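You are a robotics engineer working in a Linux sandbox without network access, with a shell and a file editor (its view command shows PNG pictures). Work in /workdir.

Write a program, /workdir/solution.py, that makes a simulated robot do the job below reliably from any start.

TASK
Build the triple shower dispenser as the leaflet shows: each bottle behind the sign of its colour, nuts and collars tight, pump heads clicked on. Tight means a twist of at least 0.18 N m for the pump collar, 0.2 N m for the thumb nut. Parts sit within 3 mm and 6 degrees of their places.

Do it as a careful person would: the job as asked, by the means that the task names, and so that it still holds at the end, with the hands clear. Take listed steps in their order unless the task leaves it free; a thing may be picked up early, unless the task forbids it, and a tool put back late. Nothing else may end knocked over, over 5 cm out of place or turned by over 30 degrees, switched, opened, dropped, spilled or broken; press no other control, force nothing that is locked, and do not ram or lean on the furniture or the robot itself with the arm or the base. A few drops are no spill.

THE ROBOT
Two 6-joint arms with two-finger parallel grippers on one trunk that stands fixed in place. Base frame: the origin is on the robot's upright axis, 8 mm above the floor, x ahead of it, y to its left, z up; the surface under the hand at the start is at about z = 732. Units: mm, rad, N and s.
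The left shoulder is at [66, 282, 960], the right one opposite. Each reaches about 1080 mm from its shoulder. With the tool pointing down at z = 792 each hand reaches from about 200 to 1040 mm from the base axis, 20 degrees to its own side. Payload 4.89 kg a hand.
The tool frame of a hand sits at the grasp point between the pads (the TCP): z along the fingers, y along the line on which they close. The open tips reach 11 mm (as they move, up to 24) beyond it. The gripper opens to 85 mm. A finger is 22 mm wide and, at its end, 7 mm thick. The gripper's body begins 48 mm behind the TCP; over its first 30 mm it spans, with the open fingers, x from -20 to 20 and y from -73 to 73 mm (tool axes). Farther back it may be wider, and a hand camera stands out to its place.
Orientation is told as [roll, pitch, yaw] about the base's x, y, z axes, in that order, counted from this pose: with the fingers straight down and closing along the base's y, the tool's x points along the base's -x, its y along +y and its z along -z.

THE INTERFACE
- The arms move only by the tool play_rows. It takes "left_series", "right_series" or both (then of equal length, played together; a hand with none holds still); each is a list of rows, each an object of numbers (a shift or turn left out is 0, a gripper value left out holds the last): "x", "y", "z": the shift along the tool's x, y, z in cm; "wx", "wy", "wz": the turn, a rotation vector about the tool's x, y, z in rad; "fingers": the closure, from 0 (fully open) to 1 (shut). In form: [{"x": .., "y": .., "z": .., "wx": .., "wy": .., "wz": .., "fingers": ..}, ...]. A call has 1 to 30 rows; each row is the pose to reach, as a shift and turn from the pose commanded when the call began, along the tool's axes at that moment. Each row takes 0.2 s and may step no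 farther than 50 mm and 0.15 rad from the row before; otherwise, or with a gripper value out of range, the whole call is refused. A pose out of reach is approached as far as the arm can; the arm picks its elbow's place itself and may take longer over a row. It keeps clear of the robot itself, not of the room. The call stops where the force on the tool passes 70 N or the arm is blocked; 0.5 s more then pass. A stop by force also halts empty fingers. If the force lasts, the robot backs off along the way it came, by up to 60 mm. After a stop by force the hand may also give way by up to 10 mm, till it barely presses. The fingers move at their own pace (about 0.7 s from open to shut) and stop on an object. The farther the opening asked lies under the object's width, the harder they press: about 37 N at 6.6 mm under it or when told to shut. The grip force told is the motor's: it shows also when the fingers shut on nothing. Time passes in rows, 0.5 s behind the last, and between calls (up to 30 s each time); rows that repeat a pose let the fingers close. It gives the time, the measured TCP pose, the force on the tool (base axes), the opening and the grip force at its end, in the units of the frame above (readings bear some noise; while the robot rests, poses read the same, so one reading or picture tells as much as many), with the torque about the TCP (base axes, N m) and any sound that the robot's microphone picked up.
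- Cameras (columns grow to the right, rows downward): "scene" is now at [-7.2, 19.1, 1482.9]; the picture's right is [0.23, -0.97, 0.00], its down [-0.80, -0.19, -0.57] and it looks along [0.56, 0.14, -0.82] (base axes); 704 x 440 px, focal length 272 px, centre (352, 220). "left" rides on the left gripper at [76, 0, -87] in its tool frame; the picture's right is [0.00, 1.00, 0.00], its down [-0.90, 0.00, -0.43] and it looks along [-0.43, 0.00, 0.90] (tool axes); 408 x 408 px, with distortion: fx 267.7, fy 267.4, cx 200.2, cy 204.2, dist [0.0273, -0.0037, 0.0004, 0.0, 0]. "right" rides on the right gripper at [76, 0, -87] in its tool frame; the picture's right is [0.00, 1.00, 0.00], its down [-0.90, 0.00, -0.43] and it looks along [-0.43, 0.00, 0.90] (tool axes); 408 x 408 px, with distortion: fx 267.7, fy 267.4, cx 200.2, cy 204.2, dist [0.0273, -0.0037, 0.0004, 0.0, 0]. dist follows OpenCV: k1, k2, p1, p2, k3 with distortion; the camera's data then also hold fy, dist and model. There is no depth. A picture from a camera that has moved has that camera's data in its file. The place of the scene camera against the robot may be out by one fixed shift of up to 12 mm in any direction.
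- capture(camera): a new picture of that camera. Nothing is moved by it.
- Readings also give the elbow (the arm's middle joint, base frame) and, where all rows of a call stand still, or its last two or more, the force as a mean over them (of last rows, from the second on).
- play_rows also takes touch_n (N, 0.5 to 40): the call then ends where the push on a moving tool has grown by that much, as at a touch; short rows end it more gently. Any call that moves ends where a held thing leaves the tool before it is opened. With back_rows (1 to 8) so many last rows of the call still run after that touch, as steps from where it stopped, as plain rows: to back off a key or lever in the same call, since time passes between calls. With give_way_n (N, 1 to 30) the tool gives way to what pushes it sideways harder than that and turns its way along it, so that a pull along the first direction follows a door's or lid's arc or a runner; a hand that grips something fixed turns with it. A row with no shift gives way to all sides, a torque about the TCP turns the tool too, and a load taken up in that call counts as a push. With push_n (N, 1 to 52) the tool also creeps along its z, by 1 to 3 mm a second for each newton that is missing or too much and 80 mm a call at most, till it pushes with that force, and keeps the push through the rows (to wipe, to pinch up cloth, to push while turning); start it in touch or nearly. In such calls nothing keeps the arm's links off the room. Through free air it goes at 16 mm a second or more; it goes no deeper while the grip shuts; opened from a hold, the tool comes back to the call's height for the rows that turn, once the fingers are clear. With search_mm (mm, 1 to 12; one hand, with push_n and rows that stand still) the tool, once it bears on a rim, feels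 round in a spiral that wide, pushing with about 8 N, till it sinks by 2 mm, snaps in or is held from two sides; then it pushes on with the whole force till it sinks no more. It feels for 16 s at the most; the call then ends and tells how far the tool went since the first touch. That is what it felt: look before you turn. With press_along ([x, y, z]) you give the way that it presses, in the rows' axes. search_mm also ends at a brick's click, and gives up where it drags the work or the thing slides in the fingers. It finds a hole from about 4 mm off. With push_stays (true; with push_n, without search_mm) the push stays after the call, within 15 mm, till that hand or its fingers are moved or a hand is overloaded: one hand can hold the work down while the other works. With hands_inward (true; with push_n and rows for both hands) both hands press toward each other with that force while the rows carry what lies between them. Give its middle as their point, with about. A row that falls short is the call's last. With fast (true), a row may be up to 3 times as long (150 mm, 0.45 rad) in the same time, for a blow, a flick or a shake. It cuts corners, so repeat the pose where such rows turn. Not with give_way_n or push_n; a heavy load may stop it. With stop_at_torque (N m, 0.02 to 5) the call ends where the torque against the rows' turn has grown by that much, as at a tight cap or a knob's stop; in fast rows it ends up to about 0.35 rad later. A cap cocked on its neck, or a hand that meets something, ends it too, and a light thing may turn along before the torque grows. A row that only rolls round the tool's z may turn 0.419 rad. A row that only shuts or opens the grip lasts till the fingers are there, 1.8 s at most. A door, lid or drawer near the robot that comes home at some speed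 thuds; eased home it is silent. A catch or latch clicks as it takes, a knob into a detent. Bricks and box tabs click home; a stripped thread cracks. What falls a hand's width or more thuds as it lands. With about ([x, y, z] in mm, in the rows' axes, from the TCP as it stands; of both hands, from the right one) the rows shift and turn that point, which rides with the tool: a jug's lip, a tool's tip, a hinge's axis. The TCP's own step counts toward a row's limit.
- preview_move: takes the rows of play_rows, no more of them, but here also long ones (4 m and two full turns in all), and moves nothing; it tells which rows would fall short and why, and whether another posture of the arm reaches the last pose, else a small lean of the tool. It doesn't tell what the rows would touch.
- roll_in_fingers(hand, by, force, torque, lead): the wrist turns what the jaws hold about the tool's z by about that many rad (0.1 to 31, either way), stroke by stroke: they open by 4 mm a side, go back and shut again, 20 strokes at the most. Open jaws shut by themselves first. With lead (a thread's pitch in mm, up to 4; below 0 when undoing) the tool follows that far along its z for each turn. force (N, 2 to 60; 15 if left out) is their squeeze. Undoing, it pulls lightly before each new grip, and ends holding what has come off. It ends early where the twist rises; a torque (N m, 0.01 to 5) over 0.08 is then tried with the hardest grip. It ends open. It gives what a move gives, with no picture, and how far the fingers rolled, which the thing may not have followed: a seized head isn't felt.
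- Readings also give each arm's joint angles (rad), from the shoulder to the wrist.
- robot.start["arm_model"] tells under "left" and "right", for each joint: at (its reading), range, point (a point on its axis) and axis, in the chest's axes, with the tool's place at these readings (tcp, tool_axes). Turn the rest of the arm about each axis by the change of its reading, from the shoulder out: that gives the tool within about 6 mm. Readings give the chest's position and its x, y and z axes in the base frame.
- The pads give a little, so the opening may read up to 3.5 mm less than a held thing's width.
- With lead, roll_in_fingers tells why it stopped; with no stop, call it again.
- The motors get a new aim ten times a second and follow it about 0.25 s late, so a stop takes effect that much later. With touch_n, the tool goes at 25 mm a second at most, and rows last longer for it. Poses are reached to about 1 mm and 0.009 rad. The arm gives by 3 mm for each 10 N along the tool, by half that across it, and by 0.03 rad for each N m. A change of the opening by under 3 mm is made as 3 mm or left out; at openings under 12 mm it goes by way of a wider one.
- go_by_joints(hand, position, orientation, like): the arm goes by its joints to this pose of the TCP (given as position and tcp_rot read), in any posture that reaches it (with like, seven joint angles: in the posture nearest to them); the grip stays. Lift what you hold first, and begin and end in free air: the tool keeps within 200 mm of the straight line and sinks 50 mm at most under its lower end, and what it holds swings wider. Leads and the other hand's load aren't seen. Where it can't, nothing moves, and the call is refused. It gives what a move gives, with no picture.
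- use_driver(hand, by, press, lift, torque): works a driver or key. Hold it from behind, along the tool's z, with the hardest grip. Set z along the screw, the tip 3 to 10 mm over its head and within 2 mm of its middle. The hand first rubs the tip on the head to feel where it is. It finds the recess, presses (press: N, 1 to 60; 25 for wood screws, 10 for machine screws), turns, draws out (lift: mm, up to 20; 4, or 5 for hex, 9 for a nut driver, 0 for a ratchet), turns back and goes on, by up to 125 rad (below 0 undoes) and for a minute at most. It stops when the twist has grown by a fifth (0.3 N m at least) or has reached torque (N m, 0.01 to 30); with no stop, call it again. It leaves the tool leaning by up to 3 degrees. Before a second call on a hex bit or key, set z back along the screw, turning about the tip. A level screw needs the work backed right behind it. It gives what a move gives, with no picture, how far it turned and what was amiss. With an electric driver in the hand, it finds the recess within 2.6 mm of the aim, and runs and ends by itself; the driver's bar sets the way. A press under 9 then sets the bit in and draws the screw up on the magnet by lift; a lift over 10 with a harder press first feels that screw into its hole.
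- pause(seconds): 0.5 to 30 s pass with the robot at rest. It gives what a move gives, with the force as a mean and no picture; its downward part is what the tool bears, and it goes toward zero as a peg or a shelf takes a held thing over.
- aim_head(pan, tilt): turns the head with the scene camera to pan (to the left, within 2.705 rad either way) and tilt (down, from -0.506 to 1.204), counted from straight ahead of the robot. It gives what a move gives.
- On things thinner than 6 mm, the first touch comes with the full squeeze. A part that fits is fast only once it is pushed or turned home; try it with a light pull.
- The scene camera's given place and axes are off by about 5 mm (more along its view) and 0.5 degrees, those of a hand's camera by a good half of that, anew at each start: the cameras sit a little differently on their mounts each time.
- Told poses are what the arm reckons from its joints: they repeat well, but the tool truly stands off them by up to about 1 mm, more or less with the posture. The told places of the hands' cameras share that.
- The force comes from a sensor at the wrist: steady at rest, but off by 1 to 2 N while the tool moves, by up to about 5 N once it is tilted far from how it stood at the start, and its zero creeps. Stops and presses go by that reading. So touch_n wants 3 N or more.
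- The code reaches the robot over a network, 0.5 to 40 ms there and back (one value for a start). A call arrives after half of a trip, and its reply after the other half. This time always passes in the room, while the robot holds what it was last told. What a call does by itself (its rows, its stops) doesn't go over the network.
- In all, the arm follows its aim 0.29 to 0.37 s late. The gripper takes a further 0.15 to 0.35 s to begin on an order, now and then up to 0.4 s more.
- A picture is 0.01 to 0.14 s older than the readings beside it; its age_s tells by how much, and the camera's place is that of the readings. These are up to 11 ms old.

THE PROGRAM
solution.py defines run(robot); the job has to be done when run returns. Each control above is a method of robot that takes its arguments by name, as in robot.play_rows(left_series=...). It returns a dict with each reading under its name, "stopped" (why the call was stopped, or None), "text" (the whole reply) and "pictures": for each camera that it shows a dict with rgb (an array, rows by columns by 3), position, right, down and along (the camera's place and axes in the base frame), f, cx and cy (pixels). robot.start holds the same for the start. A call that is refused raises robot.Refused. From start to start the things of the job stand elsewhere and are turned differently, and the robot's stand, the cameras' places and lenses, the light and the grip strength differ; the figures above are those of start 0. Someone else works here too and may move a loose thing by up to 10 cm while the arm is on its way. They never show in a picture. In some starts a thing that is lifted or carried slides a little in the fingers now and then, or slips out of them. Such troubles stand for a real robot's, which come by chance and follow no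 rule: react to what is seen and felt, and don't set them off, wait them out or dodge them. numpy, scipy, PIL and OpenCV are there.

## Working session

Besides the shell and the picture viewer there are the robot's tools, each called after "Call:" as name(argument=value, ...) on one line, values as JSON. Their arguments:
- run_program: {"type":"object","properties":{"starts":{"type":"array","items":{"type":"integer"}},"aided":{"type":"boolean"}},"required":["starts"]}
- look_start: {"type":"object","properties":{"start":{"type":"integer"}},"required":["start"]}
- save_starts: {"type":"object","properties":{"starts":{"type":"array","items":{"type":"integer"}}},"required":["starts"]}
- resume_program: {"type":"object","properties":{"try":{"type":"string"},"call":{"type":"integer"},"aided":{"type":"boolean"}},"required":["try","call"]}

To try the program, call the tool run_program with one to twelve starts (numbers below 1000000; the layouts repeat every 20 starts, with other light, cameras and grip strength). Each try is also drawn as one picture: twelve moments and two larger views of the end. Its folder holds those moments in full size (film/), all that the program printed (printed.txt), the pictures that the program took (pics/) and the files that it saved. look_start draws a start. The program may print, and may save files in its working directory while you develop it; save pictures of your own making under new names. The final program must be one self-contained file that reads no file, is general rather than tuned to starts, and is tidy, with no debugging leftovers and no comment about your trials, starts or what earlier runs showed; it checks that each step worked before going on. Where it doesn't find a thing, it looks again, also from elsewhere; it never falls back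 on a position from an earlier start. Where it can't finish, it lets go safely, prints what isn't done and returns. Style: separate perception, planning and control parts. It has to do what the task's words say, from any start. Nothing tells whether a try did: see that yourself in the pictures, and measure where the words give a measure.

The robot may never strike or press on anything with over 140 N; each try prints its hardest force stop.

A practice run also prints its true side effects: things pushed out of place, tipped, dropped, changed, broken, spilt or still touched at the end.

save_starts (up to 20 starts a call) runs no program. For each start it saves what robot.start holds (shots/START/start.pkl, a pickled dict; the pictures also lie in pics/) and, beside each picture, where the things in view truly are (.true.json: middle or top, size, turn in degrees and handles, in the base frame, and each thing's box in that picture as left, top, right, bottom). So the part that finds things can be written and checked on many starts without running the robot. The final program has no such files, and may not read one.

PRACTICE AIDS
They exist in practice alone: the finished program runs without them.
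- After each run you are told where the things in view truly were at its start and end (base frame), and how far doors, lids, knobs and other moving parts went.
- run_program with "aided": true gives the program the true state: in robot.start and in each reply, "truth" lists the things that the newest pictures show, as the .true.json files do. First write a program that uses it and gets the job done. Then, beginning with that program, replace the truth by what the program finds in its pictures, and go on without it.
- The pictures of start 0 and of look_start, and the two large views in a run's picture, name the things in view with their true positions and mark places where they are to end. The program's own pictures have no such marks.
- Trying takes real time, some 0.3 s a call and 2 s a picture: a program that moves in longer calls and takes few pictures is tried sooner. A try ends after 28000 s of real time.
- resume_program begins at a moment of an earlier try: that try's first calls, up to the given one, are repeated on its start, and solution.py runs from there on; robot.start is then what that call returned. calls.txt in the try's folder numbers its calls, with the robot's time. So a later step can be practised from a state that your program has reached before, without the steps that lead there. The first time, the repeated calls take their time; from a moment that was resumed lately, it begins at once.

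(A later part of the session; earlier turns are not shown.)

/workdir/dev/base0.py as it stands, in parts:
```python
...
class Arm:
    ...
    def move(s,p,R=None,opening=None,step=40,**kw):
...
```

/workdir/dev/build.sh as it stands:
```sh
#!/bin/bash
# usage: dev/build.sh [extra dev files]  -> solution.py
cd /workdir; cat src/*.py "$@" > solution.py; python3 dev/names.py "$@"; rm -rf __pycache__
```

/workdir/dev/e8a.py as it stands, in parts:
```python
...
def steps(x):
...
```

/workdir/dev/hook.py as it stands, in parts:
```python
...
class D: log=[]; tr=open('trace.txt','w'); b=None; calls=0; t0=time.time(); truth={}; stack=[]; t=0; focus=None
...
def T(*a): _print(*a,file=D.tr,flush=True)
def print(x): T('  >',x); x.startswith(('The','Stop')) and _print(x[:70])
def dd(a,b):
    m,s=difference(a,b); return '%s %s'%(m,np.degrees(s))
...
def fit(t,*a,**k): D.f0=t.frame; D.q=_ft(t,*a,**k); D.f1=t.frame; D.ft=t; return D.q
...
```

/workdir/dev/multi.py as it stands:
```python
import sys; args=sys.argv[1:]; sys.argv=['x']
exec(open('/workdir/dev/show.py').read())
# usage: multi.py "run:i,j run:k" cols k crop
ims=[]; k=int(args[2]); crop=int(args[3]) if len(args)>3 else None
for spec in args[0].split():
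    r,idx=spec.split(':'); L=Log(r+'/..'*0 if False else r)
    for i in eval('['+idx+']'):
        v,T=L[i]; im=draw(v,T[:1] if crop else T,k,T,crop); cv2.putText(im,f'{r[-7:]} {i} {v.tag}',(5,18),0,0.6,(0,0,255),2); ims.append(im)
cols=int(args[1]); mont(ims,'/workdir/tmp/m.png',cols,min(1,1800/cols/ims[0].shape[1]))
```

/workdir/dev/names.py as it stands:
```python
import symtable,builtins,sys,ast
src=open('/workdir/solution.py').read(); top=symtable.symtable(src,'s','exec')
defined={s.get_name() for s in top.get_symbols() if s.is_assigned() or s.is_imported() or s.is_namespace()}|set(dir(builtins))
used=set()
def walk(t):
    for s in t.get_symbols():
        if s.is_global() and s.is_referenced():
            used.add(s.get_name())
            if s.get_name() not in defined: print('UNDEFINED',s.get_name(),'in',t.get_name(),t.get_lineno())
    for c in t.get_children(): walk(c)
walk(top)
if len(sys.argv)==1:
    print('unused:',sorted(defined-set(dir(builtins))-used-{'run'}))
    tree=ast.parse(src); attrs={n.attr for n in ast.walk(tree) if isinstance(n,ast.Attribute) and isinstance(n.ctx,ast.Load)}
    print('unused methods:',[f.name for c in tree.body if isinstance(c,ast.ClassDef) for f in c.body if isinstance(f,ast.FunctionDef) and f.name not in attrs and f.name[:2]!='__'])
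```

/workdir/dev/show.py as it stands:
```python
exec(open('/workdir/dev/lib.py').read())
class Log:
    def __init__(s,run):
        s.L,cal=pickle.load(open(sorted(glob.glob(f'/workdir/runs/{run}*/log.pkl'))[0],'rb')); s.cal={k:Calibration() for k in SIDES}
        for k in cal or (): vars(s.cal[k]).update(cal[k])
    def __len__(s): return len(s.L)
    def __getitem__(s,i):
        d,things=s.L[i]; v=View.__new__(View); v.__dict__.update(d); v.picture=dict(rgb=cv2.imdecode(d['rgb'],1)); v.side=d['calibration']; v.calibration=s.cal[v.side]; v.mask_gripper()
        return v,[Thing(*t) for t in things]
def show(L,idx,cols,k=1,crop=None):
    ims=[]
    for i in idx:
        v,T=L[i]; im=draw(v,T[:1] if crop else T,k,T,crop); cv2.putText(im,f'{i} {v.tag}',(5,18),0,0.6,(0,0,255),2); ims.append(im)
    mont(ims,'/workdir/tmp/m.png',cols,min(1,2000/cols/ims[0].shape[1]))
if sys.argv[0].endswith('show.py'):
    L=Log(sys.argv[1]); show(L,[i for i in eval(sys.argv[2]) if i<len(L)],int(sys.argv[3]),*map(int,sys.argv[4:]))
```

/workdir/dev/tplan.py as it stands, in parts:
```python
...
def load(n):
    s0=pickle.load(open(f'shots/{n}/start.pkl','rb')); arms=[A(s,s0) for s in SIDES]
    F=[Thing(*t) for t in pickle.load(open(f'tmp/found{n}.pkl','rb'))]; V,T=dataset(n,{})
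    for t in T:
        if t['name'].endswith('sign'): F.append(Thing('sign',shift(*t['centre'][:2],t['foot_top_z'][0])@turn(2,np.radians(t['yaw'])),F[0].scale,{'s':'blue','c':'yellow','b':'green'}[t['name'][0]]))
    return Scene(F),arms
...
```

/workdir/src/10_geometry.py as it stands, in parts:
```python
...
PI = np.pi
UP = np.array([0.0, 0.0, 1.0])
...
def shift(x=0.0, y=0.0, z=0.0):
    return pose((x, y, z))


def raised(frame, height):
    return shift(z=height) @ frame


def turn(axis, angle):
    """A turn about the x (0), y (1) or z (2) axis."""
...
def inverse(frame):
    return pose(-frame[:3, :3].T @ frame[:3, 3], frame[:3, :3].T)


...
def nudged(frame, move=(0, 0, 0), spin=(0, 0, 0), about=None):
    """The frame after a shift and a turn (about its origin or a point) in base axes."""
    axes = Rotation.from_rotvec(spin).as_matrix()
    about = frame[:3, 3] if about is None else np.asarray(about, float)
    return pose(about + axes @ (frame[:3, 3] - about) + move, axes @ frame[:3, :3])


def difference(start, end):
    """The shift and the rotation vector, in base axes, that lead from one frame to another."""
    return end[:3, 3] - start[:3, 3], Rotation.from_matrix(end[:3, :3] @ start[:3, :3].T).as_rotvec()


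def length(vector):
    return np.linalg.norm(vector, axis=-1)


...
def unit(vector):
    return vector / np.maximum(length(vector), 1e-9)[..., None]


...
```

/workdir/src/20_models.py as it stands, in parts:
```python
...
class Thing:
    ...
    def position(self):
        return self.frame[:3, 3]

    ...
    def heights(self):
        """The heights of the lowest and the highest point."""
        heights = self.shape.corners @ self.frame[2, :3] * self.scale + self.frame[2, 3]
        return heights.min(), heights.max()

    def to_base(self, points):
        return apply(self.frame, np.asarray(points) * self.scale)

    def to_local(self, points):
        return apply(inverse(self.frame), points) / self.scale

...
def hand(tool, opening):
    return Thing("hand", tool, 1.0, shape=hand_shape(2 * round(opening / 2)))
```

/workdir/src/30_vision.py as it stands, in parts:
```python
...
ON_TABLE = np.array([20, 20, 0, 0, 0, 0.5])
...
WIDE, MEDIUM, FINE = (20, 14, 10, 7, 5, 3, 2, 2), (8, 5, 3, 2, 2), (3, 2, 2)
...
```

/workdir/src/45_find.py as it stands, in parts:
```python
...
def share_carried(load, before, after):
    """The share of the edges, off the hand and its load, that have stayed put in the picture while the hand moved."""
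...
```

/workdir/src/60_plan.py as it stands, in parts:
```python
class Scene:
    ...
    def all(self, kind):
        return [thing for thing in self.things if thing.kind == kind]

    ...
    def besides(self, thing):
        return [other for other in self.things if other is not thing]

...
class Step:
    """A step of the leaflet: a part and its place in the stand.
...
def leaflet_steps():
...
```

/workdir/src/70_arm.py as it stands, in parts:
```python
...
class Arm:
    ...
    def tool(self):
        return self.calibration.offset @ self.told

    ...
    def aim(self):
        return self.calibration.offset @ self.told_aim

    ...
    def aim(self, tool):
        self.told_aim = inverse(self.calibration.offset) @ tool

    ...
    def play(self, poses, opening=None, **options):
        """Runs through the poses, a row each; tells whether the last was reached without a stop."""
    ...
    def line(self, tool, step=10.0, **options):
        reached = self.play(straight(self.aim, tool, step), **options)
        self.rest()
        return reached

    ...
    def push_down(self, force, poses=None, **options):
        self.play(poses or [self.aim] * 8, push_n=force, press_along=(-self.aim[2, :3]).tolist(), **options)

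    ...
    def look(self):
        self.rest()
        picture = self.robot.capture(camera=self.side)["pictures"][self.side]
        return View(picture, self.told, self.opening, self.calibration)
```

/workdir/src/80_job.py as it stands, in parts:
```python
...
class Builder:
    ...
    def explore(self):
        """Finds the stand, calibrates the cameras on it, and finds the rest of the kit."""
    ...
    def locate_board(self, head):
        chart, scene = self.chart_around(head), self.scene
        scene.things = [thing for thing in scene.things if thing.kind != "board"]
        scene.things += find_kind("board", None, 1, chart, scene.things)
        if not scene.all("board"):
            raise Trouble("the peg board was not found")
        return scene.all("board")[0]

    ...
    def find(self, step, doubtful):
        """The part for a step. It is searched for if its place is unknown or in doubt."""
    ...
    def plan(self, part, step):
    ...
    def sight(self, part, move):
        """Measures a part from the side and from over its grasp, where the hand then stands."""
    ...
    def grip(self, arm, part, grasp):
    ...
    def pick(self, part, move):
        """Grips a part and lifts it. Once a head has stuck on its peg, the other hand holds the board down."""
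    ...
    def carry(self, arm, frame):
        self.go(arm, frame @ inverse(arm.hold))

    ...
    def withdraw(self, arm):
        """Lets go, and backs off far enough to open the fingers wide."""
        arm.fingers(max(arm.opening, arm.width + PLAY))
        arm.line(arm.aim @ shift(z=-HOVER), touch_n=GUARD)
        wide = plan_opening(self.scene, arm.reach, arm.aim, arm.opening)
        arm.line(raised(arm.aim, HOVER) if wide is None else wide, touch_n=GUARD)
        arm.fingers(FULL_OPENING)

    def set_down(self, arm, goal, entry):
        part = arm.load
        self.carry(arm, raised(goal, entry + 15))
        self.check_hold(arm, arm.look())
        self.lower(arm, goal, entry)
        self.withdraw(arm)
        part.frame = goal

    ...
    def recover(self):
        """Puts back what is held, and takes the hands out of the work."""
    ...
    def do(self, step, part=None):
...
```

```bash
cd /workdir; for r in runs/041*; do echo $r; grep "^@\|!!\|feel\|held.*/4[0-9]\|Error\|~\|push\|pick" $r/trace.txt | sed 's/  */ /g' | cut -c1-200; done
```

```text
runs/041_start155
 pick right at [ 409.2 -280.3 9.6] up 0 cost 0.0 tilt 0 lift 30 
@ turned 0.01 [0.04, -0.04, 0.01]
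@ slow twist 0.1 0.84 22
@ slow twist 0.04 0.04 24
@ board [ 398.3 -282.4 733.6] 1.0
 pick right at [ 405.7 -339.2 9.6] up 0 cost 0.0 tilt 0 lift 30 
 !! the head lies otherwise than it seemed in sight [view 31 call 147]
 pick right at [ 419. -338.8 8.8] up 0 cost 0.0 tilt 0 lift 30 
 feel 4.0 True [ 0. 0. -5.] [0. 0. 0.] [ 0.7 -0.9 1.2] low 8.7 
 push (20,) {'push_stays': True} [ 0. 0. -0.2] [-0.4 -0.2 0.1] [-2.3 2.6 21.7]
@ held down [-2.3 2.6 21.7] [ 1.1 -1.6 0. ]
@ z 1 [ 0.9 -1.2 -3.1] [-2.2, 2.4, 19.2]
@ z 2 [ 0.3 -1.3 -6.3] [-2.1, 2.4, 19.4]
@ z 3 [ 0.7 -0.9 -7.2] [-2.2, 2.4, 19.9]
@ z 4 [ 0.2 -0.7 -8.3] [-2.5, 2.6, 20.8]
@ z 5 [ 0.2 -0.3 -8.7] [-2.0, 2.6, 21.6]
@ z 6 [ 0.1 -0.1 -9.5] [-2.3, 2.6, 19.9]
@ z 7 [ 0.4 -0.2 -11.1] [-2.0, 1.8, 20.8]
@ z 8 [ 0.2 0.1 -11.4] [-2.0, 1.7, 20.9]
@ z 9 [ 0.6 -2.9 -10.8] [-1.4, 2.2, 19.5]
@ z 10 [ 0.3 -0.7 -11.3] [-1.8, 1.9, 20.2]
@ z 11 [ -0.6 -0.4 -11.1] [-0.3, 1.5, 21.1]
@ z 12 [ 0. -0.1 -10.4] [-0.2, 1.1, 19.3]
@ z 13 [ -1.1 1.1 -10.6] [-0.5, 1.1, 19.9]
@ z 14 [ -0.3 1.3 -11.2] [-0.5, 1.2, 20.6]
@ the head sticks on its peg
 feel 4.0 True [ -0.3 -0.4 -26. ] [ 0.4 -0.2 -0.1] [-0.6 0.1 0.6] low 22.5 
 pick left at [388.1 379.3 3.9] up 0 cost 0.0 tilt 0 lift 30 
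@ shut left 3.4 [0.2 0.6 1.3] 43
 !! there is no free way for the left arm in travel [view 44 call 264]
 ~~~~^^^^^
 ~~~~~~~^^^^^^^^^^^^^^^^^^
 ~~~~~~~^^^^^^^^^^^^^^^^^^^^^^^^^^^^^^^^
 ~~~~~~~~~~~^^^^^^^^^^^
 ~^^^^^^^^
```

```bash
cd /workdir; python3 - <<'EOF'
import pickle
L=pickle.load(open('/workdir/runs/041_start155/log.pkl','rb'))[0]; print([(i,l[0]['tag']) for i,l in enumerate(L) if i>17])
EOF
python3 dev/multi.py "041_start155:20,22,24,33,34,35,36,37" 4 1
```

```text
[(18, 'sight'), (19, 'sight'), (20, 'grip'), (21, 'turn'), (22, 'lift'), (23, 'shift'), (24, 'lift'), (25, 'shift'), (26, '?'), (27, '?'), (28, '?'), (29, 'sight'), (30, 'sight'), (31, 'sight'), (32, 'sight'), (33, 'hold'), (34, 'hold'), (35, '?'), (36, '?'), (37, 'set_down'), (38, 'find'), (39, 'find'), (40, 'find'), (41, 'sight'), (42, 'sight'), (43, 'shut')]
```

View /workdir/tmp/m.png

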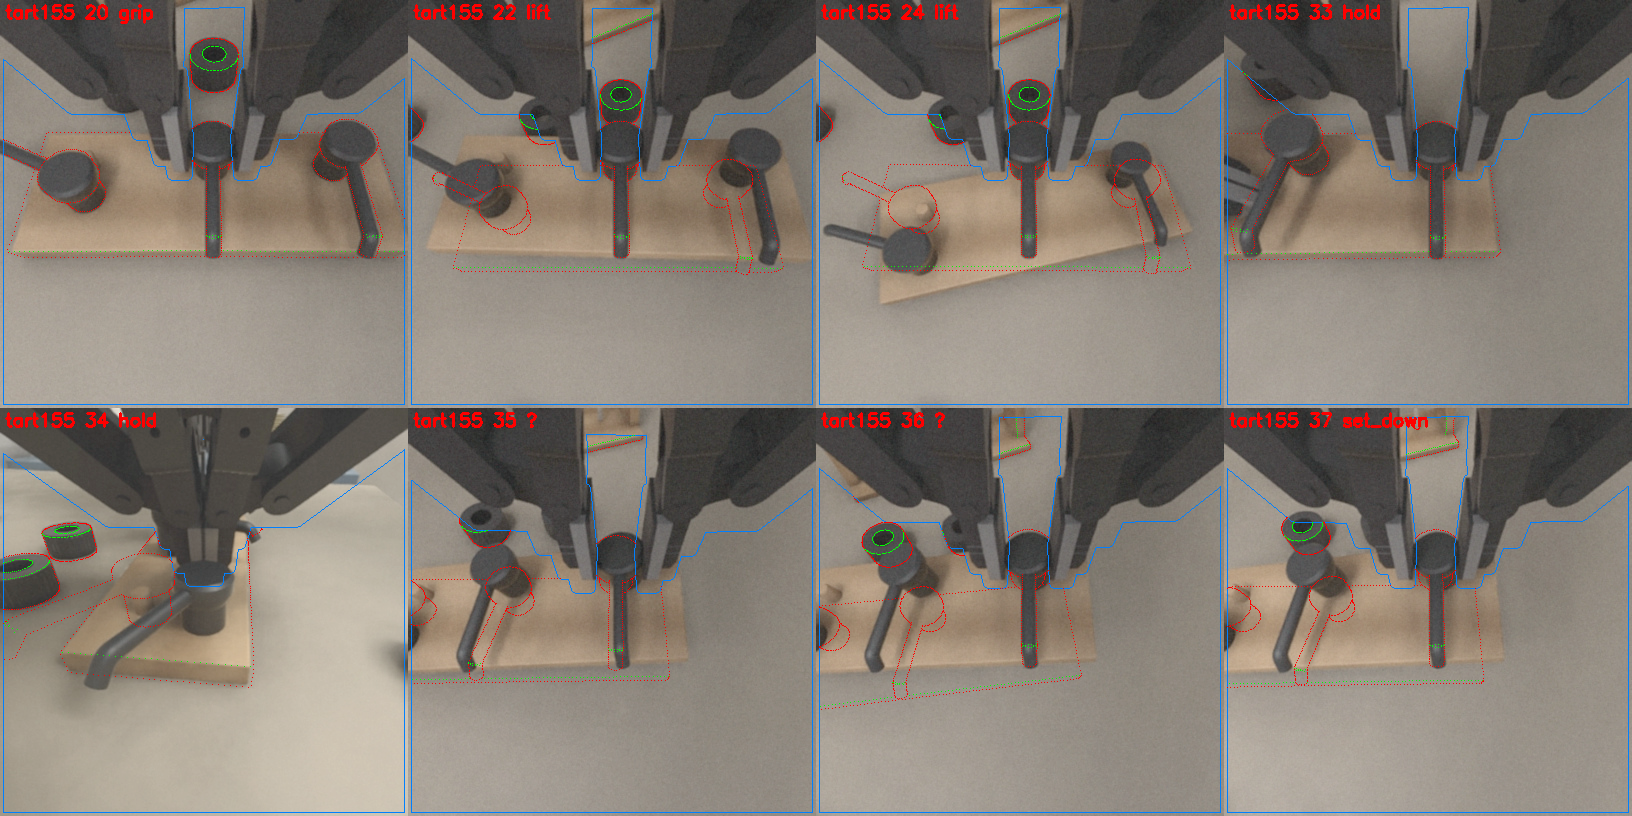

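```bash
cd /workdir && cat > dev/x_board.py <<'EOF'

def shot(arm,tag):
    D.stack.append(tag); v=arm.look(); D.stack.pop(); return v
_feel=Arm.feel
def feel(s,move,force=4.):
    a=s.tool; r=_feel(s,move,force); T('    feel',force,r,dd(a,s.tool),s.force,'low %.1f'%(hand(s.tool,s.opening).heights[0]-D.b.scene.level),s.stopped[:150]); return r
Arm.feel=feel
MODES={'A':(.03,.26,8,.15),'B':(.03,.3,4,.15),'C':(.015,.26,8,.1),'E':(.03,.13,4,.3)}
def _run(robot):
    b=D.b=Builder(robot); steps=leaflet_steps(); b.explore(); sc=b.scene
    step=Step('head',steps[-3].place,13,8.3); seed=int(robot.start['pictures']['left']['rgb'].sum())
    for n,at in enumerate([(406,-339),(409,-280)]):
        part=min(sc.all('head'),key=lambda t:length(t.position[:2]-at)); board=b.locate_board(part); out=[]; lost=0
        for k in range(4):
            try: move=b.plan(part,step); arm=move.arm; b.sight(part,move); break
            except Trouble: pass
        for k in range(8):
          try:
            mode='ABCE'[(k+seed)%4]; tilt,amp,per,rise=MODES[mode]
            v=shot(arm,'sight'); fit(part,[v],ON_TABLE,sc.besides(part),WIDE); fit(board,[v],ON_TABLE,sc.besides(board),WIDE)
            if k==0: peg=board.to_local(part.position)
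            b.grip(arm,part,move.grasp); start=arm.aim; f0=part.frame; p=part.position+5*UP
            toward=unit(board.frame[:3,:3]@np.array([-peg[0]*(abs(peg[0])>30),-peg[1],0]))
            def test():
                arm.line(raised(start,25),5.); v=shot(arm,'lift'); arm.line(raised(start,35)@turn(2,.1)); w=shot(arm,'shift'); arm.line(raised(start,20)); return share_carried(part,v,w)>.2,[v,w]
            stuck,vs=test()
            if stuck:
                lost=0; arm.line(start,3.,touch_n=4); N=int((12+130*tilt*(n==0))/rise)//per*per
                arm.play([nudged(nudged(start,(1+i*rise)*UP,tilt*np.cross(UP,toward),p),spin=amp*np.arcsin(np.sin(i*2*PI/per))/(PI/2)*UP,about=p) for i in range(0,N+1)],**({'fast':True} if mode=='B' else {}))
                stuck,vs=test(); out.append(mode+'-+'[int(stuck)])
            else: out.append('p-'); lost+=1
            if not stuck: y0=board.frame; fit(board,vs,ON_TABLE,sc.besides(board),WIDE); start=nudged(start,(board.to_base(peg)-f0[:3,3])*(1,1,0)); arm.line(raised(start,18)); out[-1]+='[%.0f]'%np.degrees(difference(y0,board.frame)[1][2])
            if lost==2 or k==7 and not stuck: break
            arm.line(start,3.,touch_n=4)
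            if arm.aim[2,3]>start[2,3]+3: arm.push_down(6,search_mm=5)
            out[-1]+='(%.0f)'%(arm.tool[2,3]-start[2,3]); f1=part.frame
            b.withdraw(arm); part.frame=raised(f1,f0[2,3]-f1[2,3])
          except Trouble: b.recover(); out.append('!')
        T('@@',n,*out)
        if arm.load: g=f0.copy(); g[:3,3]=(520,-400-70*n,sc.level); arm.line(raised(arm.aim,20)); b.set_down(arm,g,10)
    step=steps[3]
    part=b.find(step,None); move=b.plan(part,step); arm=move.arm; b.pick(part,move)
    g=shift(405,-75,sc.level+3)@turn(2,-1.27)@turn(0,.3); b.carry(arm,raised(g,50)); arm.line(g@inverse(arm.hold),touch_n=5); arm.fingers(30); b.withdraw(arm)
    b.do(step,part)
ATTEMPTS=3
_fg=Arm.fingers
def fingers(s,o):
    _fg(s,o)
    if o==0 and D.focus and D.focus.kind=='sign': shot(s,'shut'); T('@ shut',s.side,s.opening,s.force,len(D.log)-1)
Arm.fingers=fingers
EOF
dev/build.sh dev/hook.py dev/x_board.py
```

```text
(no output)
```

Call:
run_program(starts=[155,175], aided=true)

```text
start 155: the program ran to its end; ended at 1442 s after 857 calls; force stops 0; side effects: disp sign is still touched; picture: runs/042_start155/film.png
truly, at the start (base frame, mm): dispenser stand middle [502.0, 57.0, 790.0], turned -74.0 degrees; drip tray middle [725.0, 335.0, 742.0], turned -107.0 degrees; square bottle middle [553.0, 390.0, 787.0], turned -90.0 degrees; shampoo sign middle [405.0, 319.0, 751.0], turned -74.0 degrees; pump insert middle [562.0, -203.0, 803.0], turned -62.0 degrees; square bottle middle [474.0, 391.0, 787.0], turned -105.0 degrees; conditioner sign middle [370.0, 440.0, 751.0], turned -74.0 degrees; pump insert middle [587.0, -248.0, 803.0], turned -62.0 degrees; square bottle middle [534.0, 324.0, 787.0], turned -92.0 degrees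; body wash sign middle [388.0, 379.0, 751.0], turned -74.0 degrees; pump insert middle [611.0, -293.0, 803.0], turned -62.0 degrees; locking bar middle [319.0, 79.0, 750.0], turned -86.0 degrees; pump collar middle [478.0, -129.0, 741.0], turned 108.0 degrees; pump head middle [406.0, -204.0, 753.0], turned 151.0 degrees; pump collar middle [472.0, -233.0, 741.0], turned -169.0 degrees; pump head middle [390.0, -280.0, 754.0], turned -93.0 degrees
truly, at the end (base frame, mm): dispenser stand middle [502.0, 57.0, 790.0], turned -74.0 degrees; drip tray middle [725.0, 335.0, 742.0], turned -107.0 degrees; square bottle middle [553.0, 390.0, 787.0], turned -90.0 degrees; shampoo sign middle [405.0, 319.0, 751.0], turned -74.0 degrees; pump insert middle [562.0, -203.0, 803.0], turned -62.0 degrees; square bottle middle [474.0, 391.0, 787.0], turned -105.0 degrees; conditioner sign middle [370.0, 440.0, 751.0], turned -74.0 degrees; pump insert middle [587.0, -248.0, 803.0], turned -62.0 degrees; square bottle middle [534.0, 324.0, 787.0], turned -92.0 degrees; body wash sign middle [401.0, -71.0, 735.0], turned -71.0 degrees; pump insert middle [611.0, -293.0, 803.0], turned -62.0 degrees; locking bar middle [319.0, 79.0, 750.0], turned -86.0 degrees; pump collar middle [478.0, -129.0, 741.0], turned 108.0 degrees; pump head middle [353.0, -174.0, 744.0], turned -57.0 degrees; pump collar middle [483.0, -237.0, 741.0], turned -171.0 degrees; thumb nut middle [342.0, -135.0, 740.0], turned -11.0 degrees
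Traceback (most recent call last):
  File "solution.py", line 2170, in run
    _run(R())
    ~~~~^^^^^
  File "solution.py", line 2218, in _run
    b.do(step,part)
    ~~~~^^^^^^^^^^^
  File "solution.py", line 2098, in g
    try: r=f(*a,**k)
           ~^^^^^^^^
  File "solution.py", line 2046, in do
    self.persist(step, attempt)
    ~~~~~~~~~~~~^^^^^^^^^^^^^^^
  File "solution.py", line 2038, in persist
    raise Trouble(f"the {name} could not be put in place")
<run_path>.Trouble: the green sign could not be put in place

start 175: the program ran to its end; ended at 1460 s after 905 calls; force stops 0; side effects: none; picture: runs/042_start175/film.png
truly, at the start (base frame, mm): dispenser stand middle [502.0, 57.0, 790.0], turned -74.0 degrees; drip tray middle [725.0, 335.0, 742.0], turned -107.0 degrees; square bottle middle [553.0, 390.0, 787.0], turned -90.0 degrees; pump insert middle [562.0, -203.0, 803.0], turned -62.0 degrees; square bottle middle [474.0, 391.0, 787.0], turned -105.0 degrees; pump insert middle [587.0, -248.0, 803.0], turned -62.0 degrees; square bottle middle [534.0, 324.0, 787.0], turned -92.0 degrees; pump insert middle [611.0, -293.0, 803.0], turned -62.0 degrees; locking bar middle [319.0, 79.0, 750.0], turned -86.0 degrees; pump collar middle [478.0, -129.0, 741.0], turned 108.0 degrees; pump collar middle [486.0, -287.0, 741.0], turned 94.0 degrees; pump rest middle [587.0, -248.0, 783.0], turned -62.0 degrees; leaflet middle [791.0, -39.0, 872.0], turned -94.0 degrees; sign rest middle [388.0, 379.0, 739.0], turned -74.0 degrees; peg board middle [399.0, -280.0, 742.0], turned -93.0 degrees
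truly, at the end (base frame, mm): dispenser stand middle [502.0, 57.0, 790.0], turned -74.0 degrees; drip tray middle [725.0, 335.0, 742.0], turned -107.0 degrees; square bottle middle [553.0, 390.0, 787.0], turned -90.0 degrees; shampoo sign middle [406.0, 319.0, 751.0], turned -74.0 degrees; pump insert middle [562.0, -203.0, 803.0], turned -62.0 degrees; square bottle middle [474.0, 391.0, 787.0], turned -105.0 degrees; pump insert middle [587.0, -248.0, 803.0], turned -62.0 degrees; square bottle middle [534.0, 324.0, 787.0], turned -92.0 degrees; body wash sign middle [419.0, -91.0, 735.0], turned -45.0 degrees; pump insert middle [611.0, -293.0, 803.0], turned -62.0 degrees; locking bar middle [319.0, 79.0, 750.0], turned -86.0 degrees; pump collar middle [478.0, -129.0, 741.0], turned 108.0 degrees; pump head middle [383.0, -155.0, 740.0], turned 168.0 degrees; pump collar middle [484.0, -237.0, 741.0], turned -171.0 degrees; pump collar middle [486.0, -287.0, 741.0], turned 94.0 degrees; thumb nut middle [342.0, -135.0, 740.0], turned -11.0 degrees
Traceback (most recent call last):
  File "solution.py", line 2170, in run
    _run(R())
    ~~~~^^^^^
  File "solution.py", line 2218, in _run
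    b.do(step,part)
    ~~~~^^^^^^^^^^^
  File "solution.py", line 2098, in g
    try: r=f(*a,**k)
           ~^^^^^^^^
  File "solution.py", line 2046, in do
    self.persist(step, attempt)
    ~~~~~~~~~~~~^^^^^^^^^^^^^^^
  File "solution.py", line 2038, in persist
    raise Trouble(f"the {name} could not be put in place")
<run_path>.Trouble: the green sign could not be put in place
```

```bash
cd /workdir; for r in runs/042*; do echo $r; grep "^@\|!!\|feel 3\|held.*/4[0-9]\|Error\|pick" $r/trace.txt | sed 's/  */ /g' | cut -c1-200; done
```

```text
runs/042_start155
 pick right at [ 405.5 -339.1 9.6] up 0 cost 0.0 tilt 0 lift 30 
@@ 0 C+(0) E+(-0) A+(0) B+(1) C+(0) E+(0) A+(0) B+(1)
 pick right at [ 409.1 -280.3 9.6] up 0 cost 0.0 tilt 0 lift 30 
 !! the fingers did not close on the head in grip [view 87 call 589]
 !! the fingers did not close on the head in grip [view 88 call 606]
 !! the fingers did not close on the head in grip [view 89 call 623]
 !! the fingers did not close on the head in grip [view 90 call 640]
@@ 1 C+(1) E+(0) A+(1) p-[0](10) ! ! ! !
 pick left at [387.8 379.1 4.6] up 0 cost 0.0 tilt 0 lift 30 
@ shut left 3.4 [0.2 0.2 0.9] 95
 pick right at [411.6 -72.4 1.5] up 90 cost 3.0 tilt 45 lift 30 
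 feel 3 False [ 0. -0.1 0. ] [0. 0. 0.] [ 1.3 4.3 -4.7] low 3.8 
@ shut right 0.0 [1.4 3. 0.3] 101
 !! the fingers did not close on the green sign in grip [view 102 call 721]
 pick right at [411.9 -70.1 0.8] up 90 cost 3.6 tilt 45 lift 30 
 feel 3 False [ 0. 0. -0.1] [0. 0. 0.] [ 0.4 3.9 -4.3] low 3.6 
@ shut right 0.0 [1.1 3. 0.3] 110
 !! the fingers did not close on the green sign in grip [view 111 call 771]
 pick right at [413.3 -69.3 0.9] up 90 cost 3.6 tilt 45 lift 30 
 feel 3 False [0. 0. 0.] [0. 0. 0.] [ 0.2 3.1 -4. ] low 4.2 
@ shut right 0.0 [ 0.2 3. -0.3] 130
 !! the fingers did not close on the green sign in grip [view 131 call 859]
 !! the green sign could not be put in place in do [view 131 call 859]
runs/042_start175
 pick right at [ 406. -340.4 8.4] up 0 cost 0.0 tilt 0 lift 30 
@@ 0 E+(0) A+(0) B+(0) C+(0) E+(0) A+(-0) B+(1) C+(0)
 pick right at [ 409.6 -281.3 8.1] up 0 cost 0.0 tilt 0 lift 30 
@@ 1 E+(0) A+(0) B+(1) C+(0) E+(0) A+(0) B+(0) C+(1)
 pick left at [388. 379. 4.8] up 0 cost 0.0 tilt 0 lift 30 
@ shut left 3.7 [ 0.5 -0.1 0.5] 113
 pick right at [412.8 -72.4 1.8] up 90 cost 3.0 tilt 45 lift 30 
 feel 3 False [0. 0. 0.] [0. 0. 0.] [ 0.9 1.8 -0.5] low 4.6 
@ shut right 0.0 [1.2 1.4 5.5] 119
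 !! the fingers did not close on the green sign in grip [view 120 call 824]
 pick right at [409. -52.2 1.8] up 90 cost 3.0 tilt 90 lift 30 RELAY
 feel 3 True [ 0.4 0.1 -3.7] [-0.1 -0. -0. ] [0.6 1.3 2.2] low -0.2 
@ shut right 46.2 [1. 0.4 3.5] 128
 held 46.2/46.0 t1412.4
 pick right at [428.5 -81.6 1.8] up 90 cost 3.0 tilt 45 lift 30 
 !! there is no free way for the right arm in travel [view 134 call 907]
 !! the green sign could not be put in place in do [view 134 call 907]
```

```bash
cd /workdir && ls && wc src/*.py && cat dev/build.sh
```

```text
dev
pics
runs
shots
solution.py
src
start0
tmp
   184    902   7425 src/10_geometry.py
   188   1184   9280 src/20_models.py
   209   1287  10481 src/30_vision.py
   168   1187  10317 src/40_search.py
   203   1466  11742 src/45_find.py
   100    674   5366 src/50_reach.py
   426   3213  23672 src/60_plan.py
   125    510   5423 src/70_arm.py
   476   2293  22157 src/80_job.py
  2079  12716 105863 total
#!/bin/bash
# usage: dev/build.sh [extra dev files]  -> solution.py
cd /workdir; cat src/*.py "$@" > solution.py; python3 dev/names.py "$@"; rm -rf __pycache__
```

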